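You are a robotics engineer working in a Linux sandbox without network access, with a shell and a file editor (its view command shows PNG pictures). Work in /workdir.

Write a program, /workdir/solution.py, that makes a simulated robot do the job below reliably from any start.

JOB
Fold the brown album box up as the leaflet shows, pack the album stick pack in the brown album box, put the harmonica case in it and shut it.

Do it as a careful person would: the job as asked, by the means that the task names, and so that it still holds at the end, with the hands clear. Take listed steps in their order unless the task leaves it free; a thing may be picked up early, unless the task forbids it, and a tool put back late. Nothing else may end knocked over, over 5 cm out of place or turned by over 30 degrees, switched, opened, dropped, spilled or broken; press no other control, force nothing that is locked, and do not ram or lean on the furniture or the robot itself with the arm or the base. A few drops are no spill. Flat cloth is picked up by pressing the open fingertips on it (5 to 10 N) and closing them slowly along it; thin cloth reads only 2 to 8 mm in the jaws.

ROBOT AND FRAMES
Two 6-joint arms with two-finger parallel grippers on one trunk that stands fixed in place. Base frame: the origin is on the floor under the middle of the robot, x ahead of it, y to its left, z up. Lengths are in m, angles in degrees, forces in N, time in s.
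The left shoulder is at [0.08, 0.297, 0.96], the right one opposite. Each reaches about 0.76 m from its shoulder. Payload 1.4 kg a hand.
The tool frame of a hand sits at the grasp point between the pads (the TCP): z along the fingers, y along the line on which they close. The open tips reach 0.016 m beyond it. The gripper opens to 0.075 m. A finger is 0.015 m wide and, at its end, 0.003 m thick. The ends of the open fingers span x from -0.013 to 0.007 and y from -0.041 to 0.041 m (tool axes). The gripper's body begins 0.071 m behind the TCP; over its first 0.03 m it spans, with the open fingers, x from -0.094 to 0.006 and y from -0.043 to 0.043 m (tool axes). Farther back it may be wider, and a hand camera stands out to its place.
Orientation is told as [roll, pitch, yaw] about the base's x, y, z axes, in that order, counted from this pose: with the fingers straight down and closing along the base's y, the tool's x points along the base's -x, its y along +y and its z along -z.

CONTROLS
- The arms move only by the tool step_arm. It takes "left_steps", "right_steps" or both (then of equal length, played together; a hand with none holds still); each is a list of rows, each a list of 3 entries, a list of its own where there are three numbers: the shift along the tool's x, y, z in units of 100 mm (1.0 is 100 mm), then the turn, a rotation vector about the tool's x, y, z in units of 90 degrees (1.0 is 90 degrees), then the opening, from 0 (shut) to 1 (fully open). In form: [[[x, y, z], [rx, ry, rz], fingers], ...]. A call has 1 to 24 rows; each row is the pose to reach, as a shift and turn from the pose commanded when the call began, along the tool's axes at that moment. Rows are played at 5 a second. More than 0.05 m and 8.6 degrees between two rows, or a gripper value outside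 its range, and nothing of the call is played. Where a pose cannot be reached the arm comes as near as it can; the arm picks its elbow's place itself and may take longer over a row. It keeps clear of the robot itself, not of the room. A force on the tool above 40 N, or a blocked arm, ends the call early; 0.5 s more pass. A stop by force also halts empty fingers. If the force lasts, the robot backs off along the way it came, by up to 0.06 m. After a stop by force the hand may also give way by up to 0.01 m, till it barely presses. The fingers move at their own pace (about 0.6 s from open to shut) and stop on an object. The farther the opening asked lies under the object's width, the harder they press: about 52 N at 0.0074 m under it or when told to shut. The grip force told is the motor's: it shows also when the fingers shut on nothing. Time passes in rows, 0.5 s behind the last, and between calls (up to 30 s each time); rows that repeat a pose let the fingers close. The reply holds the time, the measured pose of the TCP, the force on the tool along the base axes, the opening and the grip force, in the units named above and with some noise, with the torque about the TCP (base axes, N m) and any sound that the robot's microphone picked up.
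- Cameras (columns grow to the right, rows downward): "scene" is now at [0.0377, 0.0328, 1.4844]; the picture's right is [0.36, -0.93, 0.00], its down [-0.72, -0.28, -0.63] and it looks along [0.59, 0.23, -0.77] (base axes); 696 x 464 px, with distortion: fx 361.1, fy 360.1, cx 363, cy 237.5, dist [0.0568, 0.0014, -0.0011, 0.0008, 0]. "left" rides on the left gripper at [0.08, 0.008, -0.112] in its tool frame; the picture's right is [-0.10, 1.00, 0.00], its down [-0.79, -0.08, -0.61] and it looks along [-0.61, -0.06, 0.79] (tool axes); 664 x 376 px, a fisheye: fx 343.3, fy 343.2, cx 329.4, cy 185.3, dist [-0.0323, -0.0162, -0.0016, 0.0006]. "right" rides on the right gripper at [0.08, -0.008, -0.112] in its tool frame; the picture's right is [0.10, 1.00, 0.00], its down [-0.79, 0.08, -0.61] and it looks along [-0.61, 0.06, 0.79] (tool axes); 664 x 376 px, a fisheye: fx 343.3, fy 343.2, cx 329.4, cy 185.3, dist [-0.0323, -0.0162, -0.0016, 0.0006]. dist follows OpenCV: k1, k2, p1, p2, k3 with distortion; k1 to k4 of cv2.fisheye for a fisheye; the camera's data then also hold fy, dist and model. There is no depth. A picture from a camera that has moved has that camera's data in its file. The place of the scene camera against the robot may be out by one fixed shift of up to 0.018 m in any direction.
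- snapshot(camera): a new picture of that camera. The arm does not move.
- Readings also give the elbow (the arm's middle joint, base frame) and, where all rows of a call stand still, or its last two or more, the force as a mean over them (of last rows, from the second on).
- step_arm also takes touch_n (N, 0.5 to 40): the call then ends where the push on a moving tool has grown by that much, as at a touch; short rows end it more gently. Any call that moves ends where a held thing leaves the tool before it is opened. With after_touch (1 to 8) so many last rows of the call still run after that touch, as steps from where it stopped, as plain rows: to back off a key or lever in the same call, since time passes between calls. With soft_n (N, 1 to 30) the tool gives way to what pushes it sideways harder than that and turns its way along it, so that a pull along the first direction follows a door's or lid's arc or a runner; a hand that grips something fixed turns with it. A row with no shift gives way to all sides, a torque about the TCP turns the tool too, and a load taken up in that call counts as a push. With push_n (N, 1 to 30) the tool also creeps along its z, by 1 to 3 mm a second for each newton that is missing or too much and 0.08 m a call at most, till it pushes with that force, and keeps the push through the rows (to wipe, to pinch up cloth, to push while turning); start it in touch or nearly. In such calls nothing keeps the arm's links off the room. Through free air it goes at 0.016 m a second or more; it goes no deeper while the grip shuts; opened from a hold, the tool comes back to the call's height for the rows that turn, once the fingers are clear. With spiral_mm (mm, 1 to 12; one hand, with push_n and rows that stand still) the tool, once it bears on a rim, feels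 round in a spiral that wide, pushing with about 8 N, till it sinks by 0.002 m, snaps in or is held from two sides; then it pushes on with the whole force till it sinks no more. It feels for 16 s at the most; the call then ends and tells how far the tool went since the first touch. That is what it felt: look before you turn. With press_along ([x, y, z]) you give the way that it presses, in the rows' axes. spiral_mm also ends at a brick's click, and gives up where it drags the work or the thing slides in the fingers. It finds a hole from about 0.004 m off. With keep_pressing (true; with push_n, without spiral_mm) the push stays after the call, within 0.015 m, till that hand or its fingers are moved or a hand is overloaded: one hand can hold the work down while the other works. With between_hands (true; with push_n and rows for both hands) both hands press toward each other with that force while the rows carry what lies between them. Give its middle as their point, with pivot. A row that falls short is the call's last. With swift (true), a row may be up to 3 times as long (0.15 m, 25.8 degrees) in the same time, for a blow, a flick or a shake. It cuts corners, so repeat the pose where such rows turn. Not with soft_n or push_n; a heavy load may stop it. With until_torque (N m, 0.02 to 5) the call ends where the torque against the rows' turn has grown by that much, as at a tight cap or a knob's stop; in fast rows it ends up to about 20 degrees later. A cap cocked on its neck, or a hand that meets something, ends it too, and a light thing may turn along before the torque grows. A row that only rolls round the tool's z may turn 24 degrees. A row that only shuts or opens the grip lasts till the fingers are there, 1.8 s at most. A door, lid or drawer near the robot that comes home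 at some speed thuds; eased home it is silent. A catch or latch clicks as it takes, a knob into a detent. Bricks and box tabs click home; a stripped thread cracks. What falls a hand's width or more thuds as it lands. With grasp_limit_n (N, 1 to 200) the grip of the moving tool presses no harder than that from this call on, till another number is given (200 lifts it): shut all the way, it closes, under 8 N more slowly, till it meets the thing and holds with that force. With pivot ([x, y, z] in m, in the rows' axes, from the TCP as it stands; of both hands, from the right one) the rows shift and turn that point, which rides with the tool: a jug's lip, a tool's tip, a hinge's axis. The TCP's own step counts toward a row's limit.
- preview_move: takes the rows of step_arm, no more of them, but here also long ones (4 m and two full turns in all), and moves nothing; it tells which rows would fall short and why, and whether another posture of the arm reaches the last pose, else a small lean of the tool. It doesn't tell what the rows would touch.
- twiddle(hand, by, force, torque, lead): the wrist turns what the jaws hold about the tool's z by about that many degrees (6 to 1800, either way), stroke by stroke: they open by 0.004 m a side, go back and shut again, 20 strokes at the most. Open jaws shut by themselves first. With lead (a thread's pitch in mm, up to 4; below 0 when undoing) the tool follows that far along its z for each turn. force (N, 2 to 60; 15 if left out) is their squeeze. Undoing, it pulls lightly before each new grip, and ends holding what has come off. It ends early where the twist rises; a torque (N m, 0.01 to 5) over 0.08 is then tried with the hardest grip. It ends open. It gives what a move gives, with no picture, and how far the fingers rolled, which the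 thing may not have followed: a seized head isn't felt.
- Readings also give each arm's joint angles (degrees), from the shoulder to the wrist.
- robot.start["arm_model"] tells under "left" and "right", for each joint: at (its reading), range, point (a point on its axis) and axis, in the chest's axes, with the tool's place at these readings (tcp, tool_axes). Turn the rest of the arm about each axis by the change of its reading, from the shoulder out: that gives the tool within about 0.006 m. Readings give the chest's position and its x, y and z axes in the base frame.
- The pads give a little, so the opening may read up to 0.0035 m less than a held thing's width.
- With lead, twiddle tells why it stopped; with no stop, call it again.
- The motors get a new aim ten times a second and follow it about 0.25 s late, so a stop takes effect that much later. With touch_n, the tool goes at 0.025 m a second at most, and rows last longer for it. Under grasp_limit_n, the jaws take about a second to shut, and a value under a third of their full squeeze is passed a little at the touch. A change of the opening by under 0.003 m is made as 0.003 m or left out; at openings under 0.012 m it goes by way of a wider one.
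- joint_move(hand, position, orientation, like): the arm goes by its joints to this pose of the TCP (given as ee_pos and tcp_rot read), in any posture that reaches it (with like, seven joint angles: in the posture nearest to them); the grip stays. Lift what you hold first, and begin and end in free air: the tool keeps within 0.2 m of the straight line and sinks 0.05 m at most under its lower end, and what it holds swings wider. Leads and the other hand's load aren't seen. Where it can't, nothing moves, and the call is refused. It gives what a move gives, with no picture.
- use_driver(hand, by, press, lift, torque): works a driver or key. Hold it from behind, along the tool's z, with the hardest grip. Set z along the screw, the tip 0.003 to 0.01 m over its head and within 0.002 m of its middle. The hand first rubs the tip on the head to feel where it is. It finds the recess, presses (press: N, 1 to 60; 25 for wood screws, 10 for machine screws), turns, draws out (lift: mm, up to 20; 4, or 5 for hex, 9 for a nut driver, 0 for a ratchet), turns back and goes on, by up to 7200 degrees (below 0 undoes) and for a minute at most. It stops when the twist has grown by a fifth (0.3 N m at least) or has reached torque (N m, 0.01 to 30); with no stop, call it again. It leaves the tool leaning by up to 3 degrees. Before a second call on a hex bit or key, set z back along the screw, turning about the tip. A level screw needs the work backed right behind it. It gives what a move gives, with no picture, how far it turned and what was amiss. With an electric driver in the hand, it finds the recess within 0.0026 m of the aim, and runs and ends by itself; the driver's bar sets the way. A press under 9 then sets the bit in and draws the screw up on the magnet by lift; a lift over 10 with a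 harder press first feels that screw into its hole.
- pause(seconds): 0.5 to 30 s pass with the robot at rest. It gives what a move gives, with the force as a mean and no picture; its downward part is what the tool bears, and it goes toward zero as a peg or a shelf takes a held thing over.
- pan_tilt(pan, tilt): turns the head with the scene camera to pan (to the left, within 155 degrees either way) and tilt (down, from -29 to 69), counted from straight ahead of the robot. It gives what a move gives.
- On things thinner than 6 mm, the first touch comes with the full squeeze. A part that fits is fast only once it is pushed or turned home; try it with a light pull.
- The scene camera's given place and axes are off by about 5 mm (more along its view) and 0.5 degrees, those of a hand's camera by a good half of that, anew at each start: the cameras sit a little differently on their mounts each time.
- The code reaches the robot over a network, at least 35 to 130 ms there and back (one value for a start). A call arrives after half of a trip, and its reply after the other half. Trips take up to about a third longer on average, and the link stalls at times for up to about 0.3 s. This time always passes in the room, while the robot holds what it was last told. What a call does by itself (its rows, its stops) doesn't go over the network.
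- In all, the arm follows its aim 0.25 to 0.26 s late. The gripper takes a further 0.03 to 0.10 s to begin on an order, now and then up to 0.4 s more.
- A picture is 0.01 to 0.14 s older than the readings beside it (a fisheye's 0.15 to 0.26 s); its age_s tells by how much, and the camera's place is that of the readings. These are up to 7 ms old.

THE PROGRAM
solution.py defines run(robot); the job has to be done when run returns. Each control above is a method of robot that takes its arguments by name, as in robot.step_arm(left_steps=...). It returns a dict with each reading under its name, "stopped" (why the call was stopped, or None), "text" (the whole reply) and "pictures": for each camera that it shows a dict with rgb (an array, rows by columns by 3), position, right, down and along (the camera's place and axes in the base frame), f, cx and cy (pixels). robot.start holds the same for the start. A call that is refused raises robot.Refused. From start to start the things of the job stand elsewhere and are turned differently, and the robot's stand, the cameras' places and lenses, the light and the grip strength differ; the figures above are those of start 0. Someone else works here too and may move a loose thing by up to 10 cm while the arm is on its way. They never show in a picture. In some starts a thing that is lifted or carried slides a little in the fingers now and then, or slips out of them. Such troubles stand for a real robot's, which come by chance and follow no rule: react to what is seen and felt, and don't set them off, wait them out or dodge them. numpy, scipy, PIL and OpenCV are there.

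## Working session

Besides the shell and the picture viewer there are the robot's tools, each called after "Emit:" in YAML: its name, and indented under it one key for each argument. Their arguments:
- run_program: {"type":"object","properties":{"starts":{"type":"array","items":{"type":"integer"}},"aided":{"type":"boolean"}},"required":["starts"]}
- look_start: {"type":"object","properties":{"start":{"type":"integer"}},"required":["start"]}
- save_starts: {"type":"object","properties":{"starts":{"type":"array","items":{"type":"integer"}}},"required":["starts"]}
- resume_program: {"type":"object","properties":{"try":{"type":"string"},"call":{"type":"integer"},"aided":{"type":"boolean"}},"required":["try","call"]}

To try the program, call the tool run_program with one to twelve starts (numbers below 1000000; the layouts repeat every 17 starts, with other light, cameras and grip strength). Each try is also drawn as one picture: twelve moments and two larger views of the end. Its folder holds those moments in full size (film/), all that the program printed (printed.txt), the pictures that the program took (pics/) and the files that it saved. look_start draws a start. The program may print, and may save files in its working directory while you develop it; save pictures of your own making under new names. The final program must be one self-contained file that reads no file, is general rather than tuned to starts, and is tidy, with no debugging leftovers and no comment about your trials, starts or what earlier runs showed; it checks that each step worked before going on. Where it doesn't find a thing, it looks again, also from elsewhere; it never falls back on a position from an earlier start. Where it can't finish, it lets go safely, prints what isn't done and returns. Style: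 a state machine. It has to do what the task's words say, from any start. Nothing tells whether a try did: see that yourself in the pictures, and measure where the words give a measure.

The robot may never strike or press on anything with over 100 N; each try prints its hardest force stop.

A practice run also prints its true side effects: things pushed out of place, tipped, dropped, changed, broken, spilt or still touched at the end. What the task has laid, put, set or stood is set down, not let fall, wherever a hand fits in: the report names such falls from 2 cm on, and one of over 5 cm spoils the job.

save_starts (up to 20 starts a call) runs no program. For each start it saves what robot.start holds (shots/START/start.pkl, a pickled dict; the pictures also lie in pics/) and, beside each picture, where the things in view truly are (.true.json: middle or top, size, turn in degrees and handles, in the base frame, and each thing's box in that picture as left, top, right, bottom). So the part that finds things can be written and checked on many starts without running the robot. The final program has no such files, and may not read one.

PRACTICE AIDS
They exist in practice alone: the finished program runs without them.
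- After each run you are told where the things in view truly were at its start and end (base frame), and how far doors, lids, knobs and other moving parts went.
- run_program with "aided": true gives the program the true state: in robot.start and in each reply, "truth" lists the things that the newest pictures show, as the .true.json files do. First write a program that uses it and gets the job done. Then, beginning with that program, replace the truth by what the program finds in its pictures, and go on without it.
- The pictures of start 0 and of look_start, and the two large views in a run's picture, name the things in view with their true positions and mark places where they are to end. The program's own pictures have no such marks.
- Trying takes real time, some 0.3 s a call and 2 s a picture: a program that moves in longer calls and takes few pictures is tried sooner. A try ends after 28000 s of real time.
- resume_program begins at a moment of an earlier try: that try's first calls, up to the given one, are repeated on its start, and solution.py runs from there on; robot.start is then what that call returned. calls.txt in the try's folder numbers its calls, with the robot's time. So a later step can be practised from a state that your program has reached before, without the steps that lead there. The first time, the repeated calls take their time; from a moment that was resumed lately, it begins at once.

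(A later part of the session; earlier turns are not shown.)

```bash
cd /workdir/dev; cat f1.py f1t.py r1.py r2.py embed.py mont.py
```

```text
LENGTH = {"side": 49.2, "wing": 42.2, "flap": 43.3, "inner": 52.3, "front": 49.0}
WIDE = 75.0


class Straddle:
    """A hand set across a crease; places are (out, up) in mm from the middle of the crease."""

    def __init__(self, frames, crease, along, flip, lean):
        parent, point, out, _ = PANELS[crease]
        R, offset = (part[NAMES.index(parent)] for part in frames)
        self.out = unit(R @ (*out, 0) * (1, 1, 0))
        self.axis = np.cross(self.out, EZ)
        self.origin = offset + (R @ (*point, THICK / 2) + self.axis * along) / 1000
        if crease == 'inner':
            R, offset = (part[NAMES.index('front')] for part in frames)
            self.origin = offset + (R @ (0, -133.8, THICK / 2) + self.axis * along) / 1000
        self.length, self.flip = LENGTH[crease.split()[0]], flip
        self.upright = rot(self.out * lean) @ np.array([-flip * self.axis, flip * self.out, -EZ]).T
        self.corner = -0.0055 * np.sign(self.upright[2, 0].round(2))

    def edge(self, angle):
        """The lower corner of the panel's free edge."""
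        return np.array([self.length * cos(angle) + 1.5 * sin(angle), self.length * sin(angle) - 1.5 * cos(angle)])

    def pose(self, place, aside, tilt, gap, press=0, inward=0, twist=0, squeeze=0):
        """The point of the fingers' end that lies `aside` mm outward of their middle is at `place`."""
        return Pose(self.origin + (self.out * place[0] + EZ * place[1]) / 1000, rot(self.axis * tilt) @ self.upright,
                    gap / 1000, (self.corner, self.flip * aside / 1000, TIP_Z), -EZ * press - self.out * inward,
                    -self.axis * twist, max(gap - squeeze, 0) / 1000)

    def heel(self, depth, tilt, gap, up=0, **loads):
        """The inner finger stands `depth` mm inside the crease."""
        return self.pose((-depth - 3, 1.5 + up), -gap / 2 - 3, tilt, gap, **loads)

    def toe(self, place, tilt, gap, **loads):
        """The outer fingertip is at `place`."""
        return self.pose(place, gap / 2, tilt, gap, **loads)

    def depth(self, angle):
        """How far inside the crease the inner finger can stand with the outer one clear of the edge."""
        return min(WIDE - self.edge(angle)[0] - 7, self.length + 6)

    def measure(self, at):
        return np.array([(at - self.origin) @ self.out, (at - self.origin)[2]]) * 1000


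def stand(arm, grip, angle):
    """Sets the open hand down across the crease; gives where the inner finger stands and the pose."""
    depth = grip.depth(angle)
    arm.glide(grip.heel(depth, -2.3, WIDE, 8))
    pose = grip.heel(depth, -2.3, WIDE, press=3, twist=0.12)
    arm.glide(pose, speed=0.02)
    depth = -grip.measure(arm.here(pose.point).at)[0] - 3
    return depth, grip.heel(depth, -2.3, WIDE, press=3, twist=0.12)


def lift(arm, grip, angle, top):
    reach = grip.edge(angle)[0]
    arm.glide(grip.toe((reach + 7, 8 + grip.edge(angle)[1]), -4.5, WIDE), grip.toe((reach + 7, 5), -4.5, WIDE))
    arm.glide(grip.toe((reach + 7, -1.5), -4.5, WIDE, press=2.5), grip.toe((reach - 2, -1.5), -4.5, WIDE, press=2, inward=1), speed=0.02); rep('  nudged')
    now = grip.measure(arm.here(grip.toe((0, 0), 0, WIDE).point).at)[0]
    grip.origin = grip.origin + grip.out * min(0, now - reach) / 1000
    depth = WIDE - max(now, reach)
    last = grip.heel(depth, -3.5, WIDE, press=3, twist=0.12)
    angles = np.arange(angle, 100.0)
    x, z = grip.edge(angles) + [[depth + 3], [-1.5]]
    overlap = max(0.0, z[0] + 3)
    spans = np.sqrt(x * x + z * z - overlap ** 2)
    tilts = (np.arctan2(z, x) - np.arctan2(overlap, spans)) / RAD
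    way = [grip.heel(depth, -2.3, WIDE, press=20, twist=0.2),
           grip.heel(depth, -2.3, spans[0] - 3, press=20, twist=0.2, inward=4, squeeze=15)]
    arm.glide(*way, dwell=4, start=last, grasp_limit_n=17); rep('  squeezed')
    slack = arm.width * 1000 - (spans[0] - 3)
    rise = [grip.heel(depth, t, np.interp(t, tilts[:tilts.argmax()], spans[:tilts.argmax()]) - 3 + slack, press=21, inward=3, squeeze=3 + (t + 2.3) / 8)
            for t in np.linspace(-2.3, top, 5)[1:]]
    arm.glide(*rise, start=way[-1], spin=45, grasp_limit_n=200); rep('  tilted')
    loose = grip.heel(depth, top, WIDE, press=6)
    arm.glide(loose, dwell=2, start=rise[-1])
    arm.glide(grip.heel(depth, 0, WIDE, press=1), grip.heel(depth, 0, WIDE, 35), start=loose)


def scoop(arm, grip, angle, top):
    reach, height = grip.edge(angle)
    bite, middle = height, 0.62 * grip.length * cos(angle)
    gap = 2 * (reach + 7 - middle)
    arm.glide(grip.pose((middle, 35), 0, -3, gap), grip.pose((middle, 10), 0, -3, gap))
    last = grip.pose((middle, 1), 0, -3, gap, press=4)
    arm.glide(last, speed=0.02); rep('  down')
    last = grip.pose((middle, 1), 0, -3, gap / 2, press=4, squeeze=WIDE)
    arm.glide(last, start=last, dwell=7, grasp_limit_n=20); rep('  shut')
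    way = []
    for a in np.linspace(angle + 12, 90, 9):
        x, z = grip.edge(a)
        way.append(grip.toe((x, z - bite), 0, bite * cos(a) / sin(a) + 3 / sin(a), press=3, squeeze=10))
    arm.glide(*way, start=last, speed=0.025, grasp_limit_n=200); last = way[-1]; rep('  scooped')
    r = grip.length - bite
    way = [grip.pose((-r * sin(t), r * cos(t)), 0, t, 3, press=2, squeeze=3) for t in (0, top / 2, top)]
    arm.glide(*way, start=last); rep('  tilted')
    back = [grip.pose((-r * sin(t), r * cos(t)), 0, t, 3, squeeze=3) for t in (top / 2, 0)]
    arm.glide(*back, grip.pose((10, r + 3), 0, 0, 45), grip.pose((14, 62), 0, 0, 55), start=way[-1], speed=0.04)


def iron(arm, grip, angle, top, goal):
    depth, last = stand(arm, grip, angle)
    foot = np.array([-depth - 3, 1.5])
    if depth * cos(top) < grip.length:
        goal = min(goal, 88 + top + np.arcsin(depth * cos(top) / grip.length) / RAD)
    way = [grip.heel(depth, -2.3, WIDE, press=18)]
    for a in np.append(np.arange(angle, goal - 5, 10), goal):
        tilt = np.clip((a - angle) * 0.6, 0, top)
        x, z = grip.edge(a) - foot
        span = x * cos(tilt) + z * sin(tilt)
        if a > 90 + tilt:
            x, z = grip.edge(a) * (1 - 9 / grip.length) - foot
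            tilt = min(tilt, np.arctan2(z, x) / RAD)
            span = ((depth + 3) * sin(a) + 1.5 * cos(a) + 1.5) / sin(a - tilt)
        way.append(grip.heel(depth, tilt, span - 3, press=19, squeeze=0.7))
    arm.glide(*way, start=last, dwell=2, grasp_limit_n=200); rep('  ironed d %.0f goal %.0f gap %.0f th %.0f' % (depth, goal, span - 3, tilt))
    away = [grip.heel(depth, tilt, span - 3 + (WIDE - span + 3) * k / 4, press=12) for k in range(1, 5)]
    arm.glide(*away, grip.heel(depth, 0, WIDE, press=2), grip.heel(depth, 0, WIDE, 60), start=way[-1])


class Ear:
    """A hand that takes an ear from above and swings it about its upright crease."""

    def __init__(self, frames, crease, flip):
        parent, point, out, _ = PANELS[crease]
        R, offset = (part[NAMES.index(parent)] for part in frames)
        self.out = R @ (*out, 0)
        self.axis = np.cross(self.out, R[:, 2])
        self.up = self.axis * np.sign(self.axis[2])
        self.origin = offset + R @ (np.sign(point[0]) * 127, point[1], THICK / 2) / 1000
        self.flip = flip

    def pose(self, angle, gap, up=0, turn=None, squeeze=0, press=0):
        out = rot(self.axis * angle) @ self.out
        x = rot(self.axis * (angle if turn is None else turn)) @ self.out * self.flip
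        R = np.array([x, np.cross(-self.up, x), -self.up]).T
        return Pose(self.origin + (out * (40 + 5 * self.flip) + self.up * up) / 1000, R, gap / 1000, push=-EZ * press,
                    aim=max(gap - squeeze, 0) / 1000)


def swing(arm, ear, angle, first, goal, hold=5, press=3):
    arm.glide(ear.pose(angle, 45, 40, first), ear.pose(angle, 45, 0, first), dwell=1)
    held = ear.pose(first, 3, squeeze=3)
    arm.glide(ear.pose((angle + first) / 2, 20, 0, first), held, dwell=2, speed=0.03, grasp_limit_n=200); rep('  held')
    way = [ear.pose(a, 3, squeeze=3, press=press) for a in np.linspace(first, goal, 12)]
    arm.glide(*way, start=held, spin=42); rep('  swung')
    arm.rig.call('pause', seconds=hold); rep('  kept')
    rest = goal * 0.57
    arm.glide(*[ear.pose(a, 3, squeeze=3, press=press) for a in np.linspace(goal, max(rest, first), 5)], start=way[-1], spin=42)
    arm.glide(ear.pose(rest, 30, 0, max(rest, first)), ear.pose(rest, 30, 0, max(rest, first)), ear.pose(rest, 30, 50, max(rest, first)))


def polar(r, a):
    return r * np.array([cos(a), sin(a)])


def lip_point(front, lip, s):
    """A point of the inner wall, s mm from its crease, with the front wall and itself at these slopes."""
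    return polar(48.9, front) + polar(6.5, front + 0.25 * (lip - front)) + polar(s, lip)


def track(arm, way, along, start=None, limit=0.02, **options):
    """Follows the poses one by one and makes up for how far the tool trails in one direction."""
    for pose in way:
        last = pose.but(at=pose.at + along * arm.lead)
        arm.glide(last, start=start, **options)
        arm.lead = np.clip(arm.lead + 0.8 * (pose.at - arm.here(pose.point).at) @ along, -limit, limit)
        start = last
        rep('   lead %.0f' % (arm.lead * 1e3))
    return last


class Wall:
    """A hand that holds a side wall from above and pitches the box about its front or back crease."""

    def __init__(self, frames, side, y, flip, lean):
        self.R, self.origin = frames[0][0], frames[1][0]
        self.point = np.array([side * HALF_X, y, 30.0])
        self.axes = rot(-EX * lean) @ np.array([-flip * EY, -flip * EX, -EZ]).T

    def pose(self, pitch, gap=3, back=0, press=0, squeeze=3):
        hinge, turn = np.array([0, -np.sign(pitch) * HALF_Y, THICK / 2]), rot(EX * pitch)
        at = hinge + turn @ (self.point + EZ * back - hinge)
        return Pose(self.origin + self.R @ at / 1000, self.R @ turn @ self.axes, gap / 1000, push=-EZ * press,
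                    aim=max(gap - squeeze, 0) / 1000)


def seize(arm, wall):
    arm.glide(wall.pose(0, 45, 45), wall.pose(0, 45), dwell=1)
    arm.glide(wall.pose(0), dwell=4, grasp_limit_n=200); rep('  seized')


def rock(arm, wall, pitch):
    way = [wall.pose(p, press=2) for p in np.linspace(0, pitch, 9)]
    arm.glide(*way, spin=25); rep('  pitched')
    arm.rig.view('scene')
    arm.rig.call('pause', seconds=5); rep('  kept')
    arm.glide(*way[::-1], wall.pose(0, press=8), start=way[-1], spin=25); rep('  level')


def sweep(arm, grip, holder, wall, pitch=30):
    def tip(place, tilt, gap=0, **k): return grip.pose(place, -gap / 2 - 1.5, tilt, gap, **k)
    def touch(f, l, s): return lip_point(f, l, s) + polar(3, l - 90)
    def hinge(p): return polar(2 * HALF_Y, p) - (2 * HALF_Y, 0)
    def astride(place, tilt, **k):
        return tip(place, tilt, max(9.5, (6 - place[0]) / cos(tilt) - 1.5), **k)
    pitches, taken = np.linspace(0, pitch, 6), holder.here().at
    holder.glide(*[wall.pose(-p, press=1) for p in pitches], spin=25); rep('  nose up')
    start = polar(107, pitch - 2) - polar(30, 65) + hinge(pitch)
    arm.glide(tip(start + (45, 50), -35), tip(start + (16, 0), -35)); rep('  behind')
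    arm.lead = 0
    middle = touch(65, 70, 28) + hinge(pitch)
    way = [tip((start + middle) / 2 + (5, 5), -35, inward=0.2), tip(middle, -30, inward=0.4), tip(touch(78, 86, 30) + hinge(pitch), -20, inward=0.7)]
    last = track(arm, way, grip.out, speed=0.04, limit=0.012)
    plans = {arm: [], holder: []}; held = wall.pose(-pitch, press=1)
    for p in np.linspace(pitch, 0, 16)[1:]:
        goals = tip(touch(78, 86, 30) + hinge(p) + (arm.lead * 1000, 0), -20, inward=1 - p / 100), wall.pose(-p, press=1)
        for a, goal, before in zip((arm, holder), goals, (last, held)):
            command = a.command
            if plans[a]: a.command = plans[a][-1][:2]
            plans[a] += a.plan([goal], 1, 100, before)
            a.command = command
        last, held = goals
    arm.rig.play(plans); holder.glide(wall.pose(0, press=14), start=held); rep('  level')
    grip.origin = grip.origin + (holder.here().at - taken) * (1, 1, 0)
    force, before = 1.5, 0
    for _ in range(30):
        place = grip.measure(arm.here(tip((0, 0), 0, arm.width * 1000).point).at)
        slope = np.arctan2(place[1] - 49, place[0] + (3 if place[1] > 49 else 6.5)) / RAD % 360 + 4
        rep('  slope %.0f force %.1f' % (slope, force))
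        if slope > 238:
            break
        force = np.clip(force + (1.5 if slope - before < 9 else -0.7), 2, 9)
        before, l = slope, min(slope + 20, 262)
        place = polar(6.5, min(l, 180)) + (0, 49) + polar(np.interp(l, (150, 200), (30, 36)), l) + polar(3, l - 90)
        push = dict(inward=force * sin(l - 15), press=-force * cos(l - 15))
        tilt = np.interp(l, (160, 210), (-15, 0))
        pose = tip(place, tilt, np.interp(l, (130, 175), (0, 62)), **push)
        arm.glide(pose, start=last, speed=0.04)
        last = pose
    save(arm.rig, 'hooked')
    height = min(place[1], 16)
    wide = grip.measure(arm.here(tip((0, 0), 0, arm.width * 1000).point).at)[0]
    arm.glide(tip((wide, height), 0, 1.5 - wide, press=5, inward=-3), grip.pose((-3.2, 14), 0, 0, 9.5, squeeze=9.5, press=5), dwell=5, start=last, speed=0.03); rep('  squeezed')
    P(arm.rig.reply['text'])
    arm.glide(grip.pose((-6, 16), 0, 0, 36), dwell=3); rep('  opened')
    arm.glide(grip.pose((-6, 130), 0, 0, 36))

CUR = {}
def rep(tag):
    rig, arm, g, c = CUR['rig'], CUR['arm'], CUR.get('grip'), CUR['crease']; w = arm.width
    s = ''
    if g: s = 'B%s A%s th %.0f' % (g.measure(arm.here((g.corner, -g.flip * w / 2, TIP_Z)).at).round(), g.measure(arm.here((g.corner, g.flip * w / 2, TIP_Z)).at).round(), rotvec(arm.tool()[1] @ g.upright.T) @ g.axis)
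    P(rig.n, tag, s, 'w %.0f g %.0f' % (w * 1e3, rig.reply[arm.hand + '_grip_force']), ' '.join(x for x in tstate(rig.reply).split() if x.startswith((short(c) + '=', 'box')) or c in ('inner', 'front', 'lid')))
def fold(rig, hand, crease, along, want, top=28):
    b = rig.belief; arm = rig.arms[hand]; CUR.update(rig=rig, arm=arm, crease=crease)
    room, flip, lean = max((min(joint_room(hand, q.tcp, q.R) for q in (Straddle(b.frames(), crease, along, f, l).heel(22, t, 70) for t in (0, top))) - abs(l), f, l) for f in (1, -1) for l in (0,)); P(crease, 'room %.0f' % room, flip, lean)
    g = Straddle(b.frames(), crease, along, flip, lean); arm.jump(g.heel(22, 0, 75, 100))
    for k in range(8):
        angle = b.angles()[crease] + (b.angles()['top'] if crease == 'inner' else 0)
        if angle > want - 3: break
        g = Straddle(b.frames(), crease, along, flip, lean); arm.glide(g.heel(g.depth(angle), 0, 75, 25 + g.edge(angle)[1]), dwell=1)
        b.loosen(b.part['box'], [3, 3, 1.5]); SEEN[hand] = 1; look(rig, hand); rig.off = b.box - truepose(things(rig.reply['truth']))
        g = CUR['grip'] = Straddle(b.frames(), crease, along, flip, lean)
        if angle < 14: lift(arm, g, angle, max(21, top))
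        elif angle < 38: scoop(arm, g, angle, min(top, 28))
        else: iron(arm, g, angle, top, want + 75)
        mirror(rig, True); rep('stroke %d' % k)
    arm.glide(g.heel(22, 0, 75, 100))
def drag(rig, hand, at, goal):
    b = rig.belief; arm = rig.arms[hand]; p = W(b, *at, 3); v = p - ROOT[hand]; R = ori(np.arctan2(v[1], v[0]) / RAD); box = b.box.copy()
    arm.jump(Pose(p + EZ * 0.08, R, 0.075)); arm.glide(Pose(p + EZ * 0.01, R, 0.075)); last = Pose(p, R, 0.075, push=-EZ * 8); arm.glide(last, speed=0.02)
    F = CARD.frames(goal, {}); q = F[1][0] + F[0][0] @ np.array([*at, 3]) / 1000; g = Pose(q, rot(EZ * (goal[2] - box[2])) @ R, 0.075, push=-EZ * 8 + unit(q - p) * 4)
    arm.glide(g, start=last, speed=0.05, spin=20); arm.glide(g.but(push=-EZ), g.but(at=q + EZ * 0.08, push=0 * EZ), start=g); mirror(rig, True); P('dragged', goal, tstate(rig.reply))

def save(rig, tag):
    b = rig.belief; P('CHECKPOINT', tag, rig.n, tstate(rig.reply))
    pickle.dump((b.x, b.cov, b.mount, rig.off, rig.n, dict(SEEN), [{k: v for k, v in vars(a).items() if k != 'rig'} for a in rig.arms.values()]), open('state_%s.pkl' % tag, 'wb'))
def restore(robot, blob):
    import base64
    x, cov, mount, off, n, seen, arms = pickle.loads(base64.b64decode(blob)); rig = Rig.__new__(Rig); rig.robot = robot; rig.reply = robot.start
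    b = rig.belief = Belief(dict(robot.start, pictures={h: dict(right=EX, down=EY, along=EZ, position=EX) for h in ROOT})); b.x, b.cov, b.mount, rig.off, rig.n = x, cov, mount, off, n; SEEN.update(seen)
    rig.arms = {h: Arm(h, rig) for h in ROOT}
    for a, d in zip(rig.arms.values(), arms): vars(a).update(d)
    return rig, b
HULL = np.array([(x, y, z) for x in (-0.092, 0.007) for y in (-0.04, 0.04) for z in (-0.071, -0.15)] + [(0.1, y, z) for y in (-0.025, 0.025) for z in (-0.1, -0.14)])
def plat(q):
    p = HULL @ q.R.T + q.tcp
    return np.maximum(p[:, 0] - 0.168, p[:, 2] - 0.88).min() * 1000
def ear(rig, hand, crease, goal=160, **k):
    b = rig.belief; arm = rig.arms[hand]; CUR.update(rig=rig, arm=arm, crease=crease, grip=None); angle = b.angles()[crease]; opts = []
    for f in (1, -1):
        e = Ear(b.frames(), crease, f); ts = np.arange(angle, goal + 1, 4.); ok = np.array([min(joint_room(hand, q.tcp, q.R), plat(q)) > 7 for q in (e.pose(t, 3) for t in ts)])
        if ok[:12].any():
            i = ok.argmax(); j = i + np.append(~ok[i:], True).argmax() - 1; opts.append((ts[j] - 0.01 * ts[i], f, ts[i], ts[j]))
    _, flip, first, goal = max(opts); P(crease, flip, first, goal)
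    arm.jump(Ear(b.frames(), crease, flip).pose(angle, 75, 70, first)); rig.call('pause', seconds=0.5)
    b.loosen(b.part['box'], [3, 3, 1.5]); look(rig, hand, True); rig.off = b.box - truepose(things(rig.reply['truth']))
    swing(arm, Ear(b.frames(), crease, flip), angle, first, goal, **k); mirror(rig, True); rep('let go')
def best(hand, make, options):
    return max((min(joint_room(hand, q.tcp, q.R) for q in make(*o)) * 1.0, o) for o in options)

def wall_grip(b, pitch):
    def room(side, y, f, l):
        w = Wall(b.frames(), side, y, f, l); ps = [w.pose(p) for p in (0, pitch / 2, pitch)]
        return min(min(joint_room('left', q.tcp, q.R), plat(q)) for q in ps)
    return max((min(room(s, y, f, l), 20) - abs(l - 15) / 10, (s, y, f, l)) for s in (1,) for y in (28,) for f in (1, -1) for l in range(0, 21, 5))
def front(rig, part=0):
    b = rig.belief; L, R = rig.arms['left'], rig.arms['right']; CUR.update(rig=rig, arm=R, crease='front', grip=None)
    mk = lambda f, l, al: Straddle(b.frames(), 'front', al, f, l)
    room, o = max((min(min(joint_room('right', q.tcp, q.R) for q in (mk(f, l, 0).pose(p, 0, t, 20) for p, t in (((75, 100), -35), ((-10, 160), -20), ((0, 80), -15), ((-20, 50), -20), ((0, 25), 0)))), 25) - abs(l) / 2, (f, l, 0)) for f in (1, -1) for l in range(-25, 26, 5)); P('front', room, o)
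    if part == 0:
        park(rig, 'left')
        for tilt, roll in ((0, 0), (0, 60), (10, -50)):
            q = mk(*o).pose((60, 130), 0, tilt, 75); R.jump(q.but(R=q.R @ rot(EZ * roll * 0.5))); rig.call('pause', seconds=0.5); look(rig, 'right', True)
        R.jump(mk(*o).pose((170, 170), 0, -30, 0))
        room, w = wall_grip(b, -30); P('wall', room, w); w = Wall(b.frames(), *w)
        L.jump(w.pose(0, 45, 80)); seize(L, w)
    CUR['grip'] = mk(*o); sweep(R, mk(*o), L, w)
    h = L.here(); L.glide(h.but(width=0.04, push=0 * EZ), dwell=3); L.glide(h.but(width=0.04, push=0 * EZ, at=h.at + EZ * 0.08)); mirror(rig, True); R.glide(Pose([0.3, -0.15, 0.92], ori(30), 0.075), speed=0.15)
def run(robot):
    rig, b = setup(robot); mirror(rig, True)
    drag(rig, 'left', (0, 0), np.array([415, 165, 5.]) if b.box[2] < 10 else b.box + [-10, -30, 0])
    for c in ('side L', 'side R'): fold(rig, 'left', c, 0, 93)
    save(rig, 'sides')
    for c in ('front ear L', 'front ear R', 'back ear L', 'back ear R'): ear(rig, 'left', c)
    save(rig, 'ears')
    park(rig, 'left'); rig.view('scene'); P(tstate(rig.reply))
def run(robot):
    rig, b = restore(robot, BLOB); L, R = rig.arms['left'], rig.arms['right']
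    front(rig)
    save(rig, 'front')
    park(rig, 'left'); rig.view('scene'); P(tstate(rig.reply))
import sys,glob,base64
run=sorted(glob.glob('/workdir/runs/%s*'%sys.argv[1]))[-1]
open('/workdir/dev/st.py','w').write('BLOB = %r\n'%base64.b64encode(open(f'{run}/state_{sys.argv[2]}.pkl','rb').read()))
import sys,glob,cv2,numpy as np,os
# usage: mont.py run cols scale name...   (names: 004_left, film/03, or a glob)
if os.path.exists('/tmp/m.png'): os.remove('/tmp/m.png')
run=sorted(glob.glob('/workdir/runs/%s*'%(sys.argv[1] if sys.argv[1]!='-' else '')))[-1]; cols=int(sys.argv[2]); sc=float(sys.argv[3])
ims=[]
for n in sys.argv[4:]:
    crop=None
    if ':' in n: n,c=n.split(':'); crop=list(map(int,c.split(',')))
    fs=sorted(glob.glob(f'{run}/pics/{n}.png')+glob.glob(f'{run}/{n}.png')+glob.glob(f'{run}/{n}.jpg'))
    for f in fs:
        im=cv2.imread(f)
        if '/pics/' in f and 'scene' not in f: im=cv2.rotate(im,cv2.ROTATE_180)
        if crop: im=im[crop[1]:crop[3],crop[0]:crop[2]]
        im=cv2.resize(im,None,fx=sc,fy=sc,interpolation=cv2.INTER_AREA if sc<1 else cv2.INTER_CUBIC)
        cv2.putText(im,os.path.basename(f)[:-4],(3,14),0,0.5,(0,255,255),1); ims.append(im)
W=max(i.shape[1] for i in ims); rows=[]
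for k in range(0,len(ims),cols):
    g=ims[k:k+cols]; H=max(i.shape[0] for i in g); r=np.zeros((H,W*cols,3),np.uint8)
    for j,i in enumerate(g): r[:i.shape[0],j*W:j*W+i.shape[1]]=i
    rows.append(r)
cv2.imwrite('/tmp/m.png',np.vstack(rows))
```

```bash
cd /workdir/runs; ls; cat 029*/log.txt; echo ------; cat 030*/log.txt
```

```text
002_start6
003_start6
004_start4
005_start4
006_start15
007_start15
007_start2
008_start14
008_start15
009_start14
009_start15
010_start14
011_start14
011_start15
012_start10
012_start16
012_start4
012_start8
013_start10
013_start8
014_start10
014_start8
015_start10
015_start16
016_start10
016_start8
017_start0
017_start1
017_start2
017_start3
017_start4
017_start5
017_start6
017_start7
017_start8
018_start10
018_start11
018_start12
018_start13
018_start14
018_start15
018_start16
018_start9
019_start10
019_start7
020_start10
020_start13
021_start10
021_start13
022_start13
023_start13
024_start13
025_start13
026_start13
027_start13
028_start13
029_start13
030_start13
front 12.5 (-1, 25, 0)
wall 20.0 (1, 28, -1, 15)
242   seized  w 75 g 0 beL=89 feL=85 sL=82 beR=89 feR=91 sR=90 box(372,200,27,z1,t0)
243   nose up B[140. 189.] A[205. 152.] th -30 w 75 g 0 back=27 beL=89 feL=85 sL=82 lid=2 beR=89 feR=91 sR=90 box(368,209,27,z43,t30)
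244   behind B[ 79. 103.] A[ 79. 103.] th -35 w 0 g 46 back=28 beL=89 feL=85 sL=82 lid=2 beR=89 feR=91 sR=90 box(368,209,27,z42,t30)
245    lead -8 B[ 53. 130.] A[ 53. 130.] th -34 w 0 g 46 back=28 front=7 inner=3 beL=89 feL=85 sL=82 lid=2 beR=89 feR=91 sR=90 top=3 box(368,209,27,z42,t30)
246    lead -12 B[ 20. 154.] A[ 20. 154.] th -29 w 0 g 46 back=28 front=24 inner=8 beL=89 feL=85 sL=82 lid=2 beR=89 feR=91 sR=91 top=9 box(368,212,27,z43,t30)
247    lead -12 B[ -3. 162.] A[ -3. 162.] th -18 w 0 g 46 back=28 front=42 inner=6 beL=89 feL=85 sL=82 lid=2 beR=89 feR=91 sR=91 top=8 box(367,212,26,z43,t30)
249   level B[11. 79.] A[11. 79.] th -19 w 0 g 46 back=10 front=73 inner=6 beL=89 feL=86 sL=82 beR=89 feR=91 wR=1 sR=90 top=6 box(369,206,26,z1,t0)
249   slope 65 force 1.5 B[11. 79.] A[11. 79.] th -19 w 0 g 46 back=10 front=73 inner=6 beL=89 feL=86 sL=82 beR=89 feR=91 wR=1 sR=90 top=6 box(369,206,26,z1,t0)
250   slope 71 force 1.5 B[ 7. 80.] A[ 7. 80.] th -15 w 0 g 46 back=10 front=78 inner=5 beL=89 feL=87 sL=81 beR=89 feR=91 wR=1 sR=90 top=6 box(369,206,26,z1,t0)
251   slope 92 force 2.7 B[-6. 84.] A[-6. 84.] th -15 w 0 g 46 back=10 front=86 inner=5 beL=89 feL=89 sL=81 beR=89 feR=91 wR=1 sR=90 top=6 box(369,206,26,z1,t0)
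252   slope 101 force 1.7 B[-11.  83.] A[-11.  83.] th -15 w 0 g 46 back=10 front=91 inner=5 beL=89 feL=91 sL=81 beR=89 feR=91 wR=1 sR=90 top=7 box(369,206,26,z1,t0)
253   slope 108 force 2.9 B[-15.  82.] A[-15.  82.] th -15 w 0 g 46 back=10 front=91 inner=8 beL=89 feL=91 sL=81 beR=89 feR=93 wR=1 sR=90 top=11 box(369,206,26,z1,t0)
254   slope 115 force 4.1 B[-19.  80.] A[-19.  80.] th -16 w 0 g 46 back=10 front=91 inner=11 beL=89 feL=94 sL=81 beR=89 feR=101 wR=1 sR=90 top=14 box(369,206,26,z1,t0)
255   slope 126 force 5.3 B[-25.  78.] A[-25.  78.] th -16 w 0 g 46 back=10 front=91 inner=12 beL=89 feL=96 sL=81 beR=89 feR=109 wR=1 sR=90 top=24 box(369,206,26,z1,t0)
256   slope 131 force 4.3 B[-27.  76.] A[-27.  76.] th -17 w 0 g 46 back=10 front=91 inner=12 beL=89 feL=96 sL=81 beR=89 feR=109 wR=1 sR=90 top=28 box(369,206,26,z1,t0)
257   slope 150 force 5.5 B[-35.  68.] A[-35.  68.] th -17 w 0 g 46 back=10 front=91 inner=12 beL=89 feL=98 sL=81 beR=89 feR=110 wR=1 sR=90 top=48 box(369,206,26,z0,t0)
258   slope 168 force 4.5 B[-47.  60.] A[-7. 47.] th -19 w 43 g 1 back=10 front=91 inner=18 beL=89 feL=99 sL=84 beR=89 feR=109 wR=1 sR=90 top=60 box(369,206,26,z0,t0)
259   slope 173 force 3.5 B[-46.  56.] A[-6. 42.] th -19 w 43 g 1 back=10 front=91 inner=17 beL=89 feL=99 sL=85 beR=89 feR=104 wR=1 sR=90 top=66 box(369,206,26,z0,t0)
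260   slope 185 force 4.7 B[-46.  48.] A[-6. 34.] th -19 w 43 g 2 back=10 front=90 inner=17 beL=89 feL=97 sL=88 beR=89 feR=96 wR=1 sR=90 top=80 box(369,206,26,z0,t0)
261   slope 196 force 3.7 B[-41.  42.] A[-1. 29.] th -17 w 43 g 1 back=10 front=90 inner=17 beL=89 feL=93 sL=89 beR=89 feR=96 wR=1 sR=90 top=90 box(369,206,26,z0,t0)
262   slope 203 force 2.7 B[-37.  39.] A[-0. 30.] th -14 w 38 g 2 back=10 front=87 inner=22 beL=89 feL=89 sL=89 beR=89 feR=92 wR=1 sR=90 top=92 box(369,206,26,z0,t0)
263   slope 207 force 3.9 B[-36.  38.] A[-1. 31.] th -11 w 36 g 3 back=10 front=87 inner=26 beL=89 feL=89 sL=89 beR=89 feR=92 wR=1 sR=91 top=93 box(369,206,26,z0,t0)
264   slope 213 force 5.1 B[-33.  36.] A[-1. 31.] th -9 w 33 g 4 back=10 front=87 inner=30 beL=89 feL=89 sL=89 beR=89 feR=90 wR=1 sR=90 top=93 box(369,205,26,z0,t0)
  STOP 265 step_arm stopped in row 1 (right hand): the held thing left the tool; the commanded pose is now the measured one
265   slope 218 force 6.3 B[-34.  33.] A[-4. 28.] th -8 w 30 g 3 back=10 front=89 inner=36 beL=89 feL=90 sL=90 beR=89 feR=90 wR=1 sR=91 top=96 box(370,206,26,z1,t0)
  STOP 266 step_arm stopped in row 2 (right hand): the held thing left the tool; the commanded pose is now the measured one
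266   slope 221 force 7.5 B[-31.  34.] A[-1. 30.] th -7 w 30 g 4 back=10 front=88 inner=36 beL=89 feL=90 sL=90 beR=89 feR=90 wR=1 sR=91 top=96 box(371,204,26,z1,t0)
  STOP 267 step_arm stopped in row 3 (right hand): the held thing left the tool; the commanded pose is now the measured one
267   slope 227 force 8.7 B[-27.  33.] A[ 1. 31.] th -6 w 28 g 4 back=10 front=88 inner=39 beL=89 feL=90 sL=90 beR=89 feR=90 wR=1 sR=91 top=97 box(372,201,26,z1,t0)
  STOP 268 step_arm stopped in row 3 (right hand): the held thing left the tool; the commanded pose is now the measured one
268   slope 236 force 9.0 B[-22.  33.] A[ 3. 32.] th -4 w 25 g 5 back=10 front=88 inner=42 beL=89 feL=90 sL=90 beR=89 feR=90 wR=1 sR=91 top=97 box(373,199,27,z1,t0)
  STOP 269 step_arm stopped in row 2 (right hand): the held thing left the tool; the commanded pose is now the measured one
269   slope 241 force 9.0 B[-20.  33.] A[ 2. 32.] th -2 w 23 g 4 back=10 front=90 inner=48 beL=89 feL=90 sL=90 beR=89 feR=90 wR=1 sR=91 top=96 box(374,198,27,z1,t0)
  STOP 270 step_arm stopped in row 2 (right hand): the held thing left the tool; the commanded pose is now the measured one
270   slope 267 force 9.0 B[-12.  32.] A[ 5. 31.] th -1 w 17 g 6 back=9 front=90 inner=60 beL=89 feL=90 sL=90 beR=89 feR=90 wR=1 sR=91 top=97 box(374,198,27,z1,t0)
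271   squeezed B[-10.  33.] A[ 4. 33.] th -1 w 14 g 49 back=9 front=89 inner=72 beL=89 feL=90 sL=89 beR=89 feR=90 wR=1 sR=91 top=90 box(375,198,27,z2,t1)
272   opened B[-24.  32.] A[16. 32.] th -1 w 40 g 0 back=9 front=87 inner=54 beL=89 feL=89 sL=89 lid=-1 beR=89 feR=90 wR=1 sR=91 top=85 box(375,202,28,z1,t0)
------
front 12.5 (-1, 25, 0)
wall 20.0 (1, 28, -1, 15)
242   seized  w 75 g 0 beL=89 feL=85 sL=82 beR=89 feR=91 sR=90 box(368,199,26,z1,t0)
243   nose up B[141. 188.] A[206. 150.] th -30 w 75 g 0 back=25 beL=89 feL=85 sL=82 lid=4 beR=89 feR=91 sR=90 box(366,209,27,z44,t29)
244   behind B[ 79. 103.] A[ 79. 103.] th -35 w 0 g 46 back=25 beL=89 feL=85 sL=82 lid=4 beR=89 feR=91 sR=90 box(366,209,27,z44,t30)
245    lead -8 B[ 53. 128.] A[ 53. 128.] th -34 w 0 g 46 back=25 front=6 inner=2 beL=89 feL=85 sL=82 lid=4 beR=89 feR=91 sR=90 top=3 box(366,210,27,z44,t30)
246    lead -11 B[ 20. 154.] A[ 20. 154.] th -29 w 0 g 46 back=25 front=24 inner=8 beL=89 feL=85 sL=82 lid=4 beR=89 feR=91 sR=91 top=9 box(366,213,26,z45,t29)
247    lead -12 B[ -3. 163.] A[ -3. 163.] th -18 w 0 g 46 back=25 front=41 inner=7 beL=89 feL=85 sL=82 lid=4 beR=89 feR=91 sR=91 top=8 box(366,214,26,z45,t29)
249   level B[13. 79.] A[13. 79.] th -19 w 0 g 46 back=8 front=73 inner=5 beL=89 feL=86 sL=82 beR=89 feR=91 wR=1 sR=90 top=6 box(367,205,26,z0,t0)
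249   slope 60 force 1.5 B[13. 79.] A[13. 79.] th -19 w 0 g 46 back=8 front=73 inner=5 beL=89 feL=86 sL=82 beR=89 feR=91 wR=1 sR=90 top=6 box(367,205,26,z0,t0)
250   slope 73 force 2.0 B[ 6. 82.] A[ 6. 82.] th -15 w 0 g 46 back=8 front=80 inner=5 beL=89 feL=87 sL=81 beR=89 feR=91 wR=1 sR=90 top=6 box(367,205,26,z2,t1)
251   slope 87 force 2.0 B[-3. 83.] A[-3. 83.] th -15 w 0 g 46 back=8 front=85 inner=5 beL=89 feL=89 sL=81 beR=89 feR=91 wR=1 sR=90 top=6 box(367,205,26,z1,t0)
252   slope 100 force 2.0 B[-11.  83.] A[-11.  83.] th -15 w 0 g 46 back=8 front=91 inner=5 beL=89 feL=91 sL=81 beR=89 feR=91 wR=1 sR=90 top=6 box(367,205,26,z0,t0)
253   slope 103 force 2.0 B[-13.  83.] A[-13.  83.] th -14 w 0 g 46 back=8 front=91 inner=6 beL=89 feL=91 sL=81 beR=89 feR=91 wR=1 sR=90 top=8 box(367,205,26,z0,t0)
254   slope 111 force 3.5 B[-17.  81.] A[-17.  81.] th -14 w 0 g 46 back=8 front=91 inner=10 beL=89 feL=92 sL=81 beR=89 feR=94 wR=1 sR=90 top=12 box(367,205,26,z0,t0)
255   slope 122 force 5.0 B[-23.  79.] A[-23.  79.] th -14 w 0 g 46 back=8 front=91 inner=12 beL=89 feL=95 sL=81 beR=89 feR=104 wR=1 sR=90 top=21 box(367,205,26,z0,t0)
256   slope 139 force 4.3 B[-33.  74.] A[-17.  70.] th -15 w 17 g 0 back=8 front=91 inner=13 beL=89 feL=96 sL=81 beR=89 feR=109 wR=1 sR=90 top=34 box(367,205,26,z0,t0)
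257   slope 157 force 3.6 B[-43.  67.] A[-4. 56.] th -15 w 40 g 0 back=8 front=91 inner=14 beL=89 feL=99 sL=82 beR=89 feR=111 wR=1 sR=90 top=51 box(367,205,26,z0,t0)
258   slope 165 force 2.9 B[-45.  62.] A[16. 51.] th -11 w 62 g 0 back=8 front=91 inner=15 beL=89 feL=99 sL=83 beR=89 feR=111 wR=1 sR=90 top=59 box(367,205,26,z0,t0)
259   slope 174 force 4.4 B[-47.  56.] A[14. 47.] th -8 w 62 g 0 back=8 front=91 inner=26 beL=89 feL=99 sL=84 beR=89 feR=108 wR=1 sR=90 top=60 box(367,205,26,z0,t0)
260   slope 180 force 3.7 B[-47.  52.] A[15. 46.] th -5 w 62 g 0 back=8 front=91 inner=28 beL=89 feL=99 sL=85 beR=89 feR=104 wR=1 sR=90 top=64 box(367,205,26,z0,t0)
261   slope 183 force 5.2 B[-45.  50.] A[16. 45.] th -4 w 62 g 0 back=8 front=90 inner=30 beL=89 feL=97 sL=85 beR=89 feR=97 wR=1 sR=90 top=65 box(367,205,26,z0,t0)
262   slope 183 force 6.7 B[-44.  50.] A[18. 47.] th -3 w 62 g 0 back=8 front=88 inner=30 beL=89 feL=94 sL=86 beR=89 feR=96 wR=1 sR=89 top=68 box(367,205,26,z0,t0)
263   slope 183 force 8.2 B[-43.  50.] A[19. 46.] th -3 w 62 g 0 back=8 front=88 inner=30 beL=89 feL=94 sL=86 beR=89 feR=96 wR=1 sR=89 top=68 box(367,205,26,z0,t0)
264   slope 183 force 9.0 B[-43.  49.] A[19. 47.] th -3 w 62 g 0 back=8 front=87 inner=30 beL=89 feL=94 sL=86 beR=89 feR=96 wR=1 sR=89 top=69 box(367,205,26,z0,t0)
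265   slope 183 force 9.0 B[-43.  49.] A[19. 47.] th -3 w 62 g 0 back=8 front=87 inner=30 beL=89 feL=94 sL=86 beR=89 feR=96 wR=1 sR=89 top=69 box(367,205,26,z0,t0)
266   slope 183 force 9.0 B[-42.  50.] A[20. 47.] th -3 w 62 g 0 back=8 front=87 inner=29 beL=89 feL=94 sL=86 beR=89 feR=96 wR=1 sR=89 top=69 box(367,205,26,z0,t0)
267   slope 182 force 9.0 B[-42.  50.] A[20. 47.] th -3 w 62 g 0 back=8 front=87 inner=29 beL=89 feL=94 sL=86 beR=89 feR=96 wR=1 sR=89 top=70 box(367,205,26,z0,t0)
268   slope 183 force 9.0 B[-42.  50.] A[20. 47.] th -3 w 62 g 0 back=8 front=87 inner=29 beL=89 feL=94 sL=86 beR=89 feR=96 wR=1 sR=89 top=70 box(367,205,26,z0,t0)
269   slope 183 force 9.0 B[-42.  49.] A[20. 47.] th -3 w 62 g 0 back=8 front=87 inner=29 beL=89 feL=94 sL=86 beR=89 feR=96 wR=1 sR=89 top=70 box(367,205,26,z0,t0)
270   slope 184 force 9.0 B[-41.  49.] A[21. 47.] th -2 w 62 g 0 back=8 front=86 inner=29 beL=89 feL=92 sL=86 beR=89 feR=96 wR=1 sR=89 top=72 box(367,205,26,z0,t0)
271   slope 184 force 9.0 B[-41.  49.] A[21. 47.] th -2 w 62 g 0 back=8 front=86 inner=29 beL=89 feL=92 sL=86 beR=89 feR=96 wR=1 sR=89 top=72 box(367,205,26,z0,t0)
272   slope 184 force 9.0 B[-41.  49.] A[21. 47.] th -2 w 62 g 0 back=8 front=86 inner=29 beL=89 feL=92 sL=86 beR=89 feR=96 wR=1 sR=89 top=72 box(367,205,26,z0,t0)
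273   slope 184 force 9.0 B[-41.  49.] A[21. 47.] th -2 w 62 g 0 back=8 front=86 inner=29 beL=89 feL=92 sL=86 beR=89 feR=96 wR=1 sR=89 top=72 box(367,205,26,z0,t0)
274   slope 184 force 9.0 B[-41.  49.] A[21. 47.] th -2 w 62 g 0 back=8 front=86 inner=28 beL=89 feL=92 sL=86 beR=89 feR=96 wR=1 sR=89 top=72 box(367,205,26,z0,t0)
275   slope 184 force 9.0 B[-41.  49.] A[21. 47.] th -2 w 62 g 0 back=8 front=86 inner=28 beL=89 feL=92 sL=86 beR=89 feR=96 wR=1 sR=89 top=72 box(367,205,26,z0,t0)
276   slope 184 force 9.0 B[-41.  49.] A[21. 47.] th -2 w 62 g 0 back=8 front=85 inner=28 beL=89 feL=92 sL=86 beR=89 feR=96 wR=1 sR=89 top=72 box(367,205,26,z0,t0)
277   slope 184 force 9.0 B[-41.  49.] A[21. 47.] th -2 w 62 g 0 back=8 front=85 inner=28 beL=89 feL=92 sL=86 beR=89 feR=96 wR=1 sR=89 top=72 box(368,205,26,z0,t0)
278   slope 184 force 9.0 B[-41.  49.] A[21. 47.] th -2 w 62 g 0 back=8 front=85 inner=28 beL=89 feL=91 sL=86 beR=89 feR=96 wR=1 sR=89 top=73 box(368,205,26,z0,t0)
CHECKPOINT hooked 279 back=8 front=85 inner=28 beL=89 feL=91 sL=86 beR=89 feR=96 wR=1 sR=89 top=73 box(368,205,26,z0,t0)
280   squeezed B[-16.  44.] A[-6. 44.] th -0 w 9 g 61 back=8 front=90 inner=60 beL=89 feL=91 sL=90 beR=89 feR=92 wR=1 sR=90 top=97 box(368,205,27,z0,t0)
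time: 481.8
left_ee_pos: [0.4395, 0.2738, 0.7862]
left_tcp_rot: [3.0, -16.5, -62.8]
left_contact_force: [-1.2, 2.5, 14.0]
left_mean force: [-1.45, 2.35, 13.7]
left_wrist_torque: [-0.32, -0.36, -0.13]
left_gripper_width: 0.0022
left_grip_force: 60.0
left_joint angles: [3.9, 31.3, 0.0, 110.4, 27.0, 77.5, -57.2]
left_elbow: [0.2171, 0.289, 1.1859]
right_ee_pos: [0.4057, 0.1426, 0.8052]
right_tcp_rot: [2.2, -26.7, 24.4]
right_contact_force: [-2.0, -2.0, 12.5]
right_mean force: [-2.46, -2.31, 13.26]
right_wrist_torque: [0.02, 0.04, -0.07]
right_gripper_width: 0.0093
right_grip_force: 60.6
right_joint angles: [53.2, 60.3, 0.0, 54.9, 40.1, 100.5, 25.9]
right_elbow: [0.209, -0.1001, 1.0909]
right joints allow a turn about the tool's z of: [90.0, -150.0]
chest position: [-0.0003, -0.0003, 0.96]
chest axes: [[1.0, 0.0, 0.0005], [0.0, 1.0, 0.0002], [-0.0005, -0.0002, 1.0]]
head pan, tilt: [7.3, 57.4]
stops so far: 2, the hardest at 40 N
281   opened B[-31.  40.] A[ 5. 40.] th -0 w 35 g 0 back=8 front=87 inner=40 beL=89 feL=89 sL=88 beR=89 feR=90 wR=1 sR=90 top=82 box(369,205,27,z0,t0)
CHECKPOINT front 285 back=8 front=52 inner=30 beL=89 feL=86 sL=83 beR=89 feR=90 wR=1 sR=82 top=52 box(367,205,27,z0,t0)
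back=8 front=52 inner=30 beL=89 feL=86 sL=83 beR=89 wR=1 top=52 box(367,205,27,z0,t0)
```

View /workdir/start0/pics/000_scene.png

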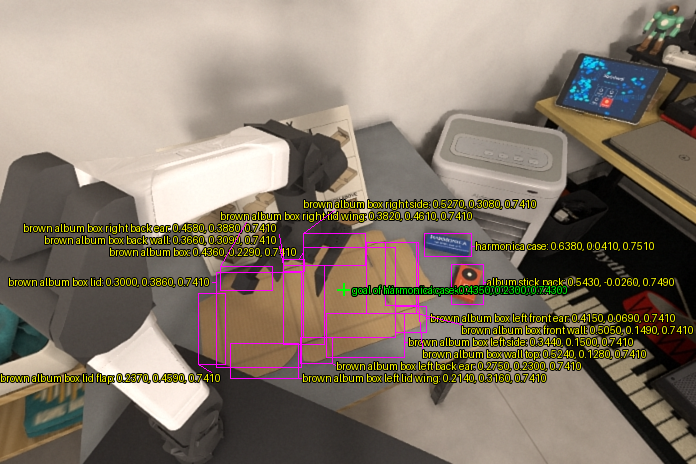

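```bash
cd /workdir/dev; python3 - <<'E'
s=open('src/40_arm.py').read()
old=s[s.index('    def play(self, plans'):s.index('    def view(self, name)')]
new='''    def play(self, plans, **options):
        """Sends planned commands; tells whether all of them were played."""
        length = max(len(rows) for rows in plans.values())
        plans = {arm: (rows + rows[-1:] * length)[:length] for arm, rows in plans.items()}
        for _ in range(length // 24 + 12):
            lead = max(row_count(arm.command, rows[0]) for arm, rows in plans.items())
            plans = {arm: between(arm.command, rows[0], lead) + rows[1:] for arm, rows in plans.items()}
            steps = {}
            for arm, rows in plans.items():
                p0, R0 = arm.command
                steps[arm.hand + "_steps"] = [[((p - p0) @ R0 * 10).tolist(), (rotvec(R0.T @ R) / 90).tolist(),
                                               float(np.clip(aim / FULL_OPEN, 0, 1))] for p, R, aim in rows[:24]]
            reply = self.call("step_arm", **steps, **options)
            stop = reply["stopped"] or ""
            cut_short = stop or "out of reach" in reply["text"]
            for arm, rows in plans.items():
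                arm.command, arm.opening = (arm.read() if cut_short else rows[:24][-1][:2]), rows[:24][-1][2]
            if cut_short and "held thing" not in stop:
                return False
            done = int(re.search(r"row (\\d+)", stop).group(1)) - 1 if stop else 24
            plans = {arm: rows[done:] for arm, rows in plans.items() if rows[done:]}
            if not plans:
                return True
        return False

'''
s=s.replace(old,new)
s=s.replace('''class Arm:
''','''def row_count(a, b):
    """The number of rows that the step from one command to another takes."""
    return int(max(np.linalg.norm(b[0] - a[0]) / 0.047, np.linalg.norm(rotvec(a[1].T @ b[1])) / 8.3)) + 1


def between(a, b, count):
    turn = rotvec(a[1].T @ b[1])
    return [(a[0] + (b[0] - a[0]) * k, a[1] @ rot(turn * k), b[2]) for k in np.arange(1, count + 1) / count]


class Arm:
''')
s=s.replace('''        before, rows, (p0, R0) = self.motor_angles(last)[0], [], self.command
''','''        before, rows = self.motor_angles(last)[0], []
''')
s=s.replace('''                p, R = forward(self.hand, q + give)[:2]
                turn = rotvec(R0.T @ R)
                parts = int(max(np.linalg.norm(p - p0) / 0.047, np.linalg.norm(turn) / 8.3)) + 1
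                rows += [(p0 + (p - p0) * j / parts, R0 @ rot(turn * j / parts), pose.aim) for j in range(1, parts + 1)]
                before, p0, R0 = q, p, R
''','''                row = (*forward(self.hand, q + give)[:2], pose.aim)
                rows += between(rows[-1], row, row_count(rows[-1], row)) if rows else [row]
                before = q
''')
open('src/40_arm.py','w').write(s)
s=open('src/10_geom.py').read()
s=s.replace('import cv2\n','import re\n\nimport cv2\n',1)
open('src/10_geom.py','w').write(s)
E
cat > r2.py <<'E'
def run(robot):
    rig, b = restore(robot, BLOB); L, R = rig.arms['left'], rig.arms['right']; rig.n = 270
    R.command = R.read(); L.command = L.read(); mirror(rig, True)
    grip = Straddle(b.frames(), 'front', 0, -1, 25); CUR.update(rig=rig, arm=R, crease='front', grip=grip); rep('start')
    here = grip.measure(R.here().at); grip.origin = grip.origin + grip.out * (here[0] + 3.5) / 1000
    R.glide(grip.pose((-3.5, 32), 0, 0, 14, squeeze=14), dwell=4); rep('squeeze')
    for gap, h in ((26, 20), (26, 10), (20, 8)):
        R.glide(grip.pose((3 - gap / 2, 30), 0, 0, gap), grip.pose((3 - gap / 2, h), 0, 0, gap, press=3), dwell=2, speed=0.03); rep('down')
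        R.glide(grip.pose((-3.2, h), 0, 0, 9, squeeze=9, press=3), dwell=5, speed=0.03); rep('squeeze')
    P(rig.reply['text'])
    R.glide(grip.pose((-6, 12), 0, 0, 40), dwell=3); rep('opened')
    R.glide(grip.pose((-6, 130), 0, 0, 40)); rep('up'); rig.view('right'); rig.view('left')
    h = L.here(); L.glide(h.but(width=0.04, push=0 * EZ), dwell=3); L.glide(h.but(width=0.04, push=0 * EZ, at=h.at + EZ * 0.08)); mirror(rig, True); R.glide(Pose([0.3, -0.15, 0.92], ori(30), 0.075), speed=0.15)
    save(rig, 'front')
    park(rig, 'left'); rig.view('scene'); P(tstate(rig.reply))
E
./mk.sh xp.py f1.py f1t.py st.py r2.py; tail -5 ../runs/029*/calls.txt; sed -n 268,273p ../runs/029*/calls.txt | cut -c1-200
```

```text
271 476.0 s step_arm
272 477.4 s step_arm
273 479.4 s step_arm
274 480.9 s step_arm
275 482.5 s step_arm
268 472.1 s step_arm
269 473.4 s step_arm
270 474.0 s step_arm
271 476.0 s step_arm
272 477.4 s step_arm
273 479.4 s step_arm
```

Emit:
resume_program:
  try: "029_start13"
  call: 270
  aided: true

```text
start 13: the program ran to its end; ended at 499 s after 16 calls; force stops 0; side effects: none; picture: runs/031_start13/film.png
truly, at the start (base frame, m): brown album box middle [0.414, 0.234, 0.741], turned 37.0 degrees; album stick pack middle [0.547, 0.004, 0.749], turned 61.0 degrees; brown album box inside top [0.413, 0.235, 0.743], turned 37.0 degrees; harmonica case middle [0.652, 0.072, 0.751], turned -22.0 degrees; brown album box back wall middle [0.35, 0.318, 0.741], turned to -0.0 degrees (shut 90.0, open 0.0); brown album box left back ear middle [0.254, 0.244, 0.741], turned to 0.0 degrees (shut 90.0, open 0.0); brown album box left side middle [0.318, 0.16, 0.741], turned to 0.0 degrees (shut 90.0, open 0.0); brown album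 box lid middle [0.289, 0.399, 0.741], turned to 0.0 degrees (shut 90.0, open 0.0); brown album box left lid wing middle [0.199, 0.334, 0.741], turned to 0.0 degrees (shut 90.0, open 0.0); brown album box right back ear middle [0.446, 0.391, 0.741], turned to 0.0 degrees (shut 90.0, open 0.0); brown album box right side middle [0.511, 0.307, 0.741], turned to 0.0 degrees (shut 90.0, open 0.0); brown album box right lid wing middle [0.375, 0.468, 0.741], turned to 0.0 degrees (shut 90.0, open 0.0); brown album box front wall middle [0.479, 0.149, 0.741], turned to -0.0 degrees (shut 90.0, open 0.0); brown album box left front ear middle [0.383, 0.075, 0.741], turned to -0.0 degrees (shut 90.0, open 0.0); brown album box lid flap middle [0.23, 0.475, 0.741], turned to 0.0 degrees (shut 90.0, open 0.0); brown album box wall top middle [0.496, 0.127, 0.741], turned to -0.0 degrees (shut 90.0, open 0.0)
truly, at the end (base frame, m): brown album box middle [0.374, 0.194, 0.741], turned 27.0 degrees; album stick pack middle [0.547, 0.004, 0.749], turned 61.0 degrees; brown album box inside top [0.374, 0.195, 0.743], turned 27.0 degrees; harmonica case middle [0.652, 0.072, 0.751], turned -22.0 degrees; brown album box lid flap middle [0.236, 0.463, 0.767], turned to 0.0 degrees (shut 90.0, open 0.0); brown album box lid middle [0.28, 0.377, 0.757], turned to -1.5 degrees (shut 90.0, open 0.0); brown album box left front ear middle [0.35, 0.09, 0.768], turned to 85.3 degrees (shut 90.0, open 0.0); brown album box right lid wing middle [0.377, 0.431, 0.757], turned to 0.8 degrees (shut 90.0, open 0.0); brown album box wall top middle [0.425, 0.095, 0.784], turned to 53.8 degrees (shut 90.0, open 0.0); brown album box left lid wing middle [0.18, 0.329, 0.757], turned to 0.3 degrees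 (shut 90.0, open 0.0); brown album box inner wall middle [0.414, 0.117, 0.792], turned to 61.2 degrees (shut 90.0, open 0.0); brown album box front wall middle [0.419, 0.108, 0.761], turned to 51.9 degrees (shut 90.0, open 0.0); brown album box left side middle [0.287, 0.149, 0.766], turned to 85.6 degrees (shut 90.0, open 0.0); brown album box back wall middle [0.326, 0.288, 0.745], turned to 7.8 degrees (shut 90.0, open 0.0); brown album box right back ear middle [0.402, 0.296, 0.768], turned to 89.4 degrees (shut 90.0, open 0.0); brown album box left back ear middle [0.275, 0.231, 0.768], turned to 89.3 degrees (shut 90.0, open 0.0)
truly, parts that move: brown album box back wall turns from 90 (shut) to 0 (open) degrees: -0 at the start, -0.1 to 28 on the way, 7.8 at the end; brown album box left back ear turns from 90 (shut) to 0 (open) degrees: 0 at the start, 0 to 89.3 on the way, 89.3 at the end; brown album box left side turns from 90 (shut) to 0 (open) degrees: 0 at the start, 0 to 90 on the way, 85.6 at the end; brown album box lid turns from 90 (shut) to 0 (open) degrees: 0 at the start, -1.5 to 2.2 on the way, -1.5 at the end; brown album box left lid wing turns from 90 (shut) to 0 (open) degrees: 0 at the start, 0 to 0.3 on the way, 0.3 at the end; brown album box right back ear turns from 90 (shut) to 0 (open) degrees: 0 at the start, 0 to 89.4 on the way, 89.4 at the end; brown album box right side turns from 90 (shut) to 0 (open) degrees: 0 at the start, 0 to 91.3 on the way, 84.5 at the end; brown album box right lid wing turns from 90 (shut) to 0 (open) degrees: 0 at the start, 0 to 0.8 on the way, 0.8 at the end
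```

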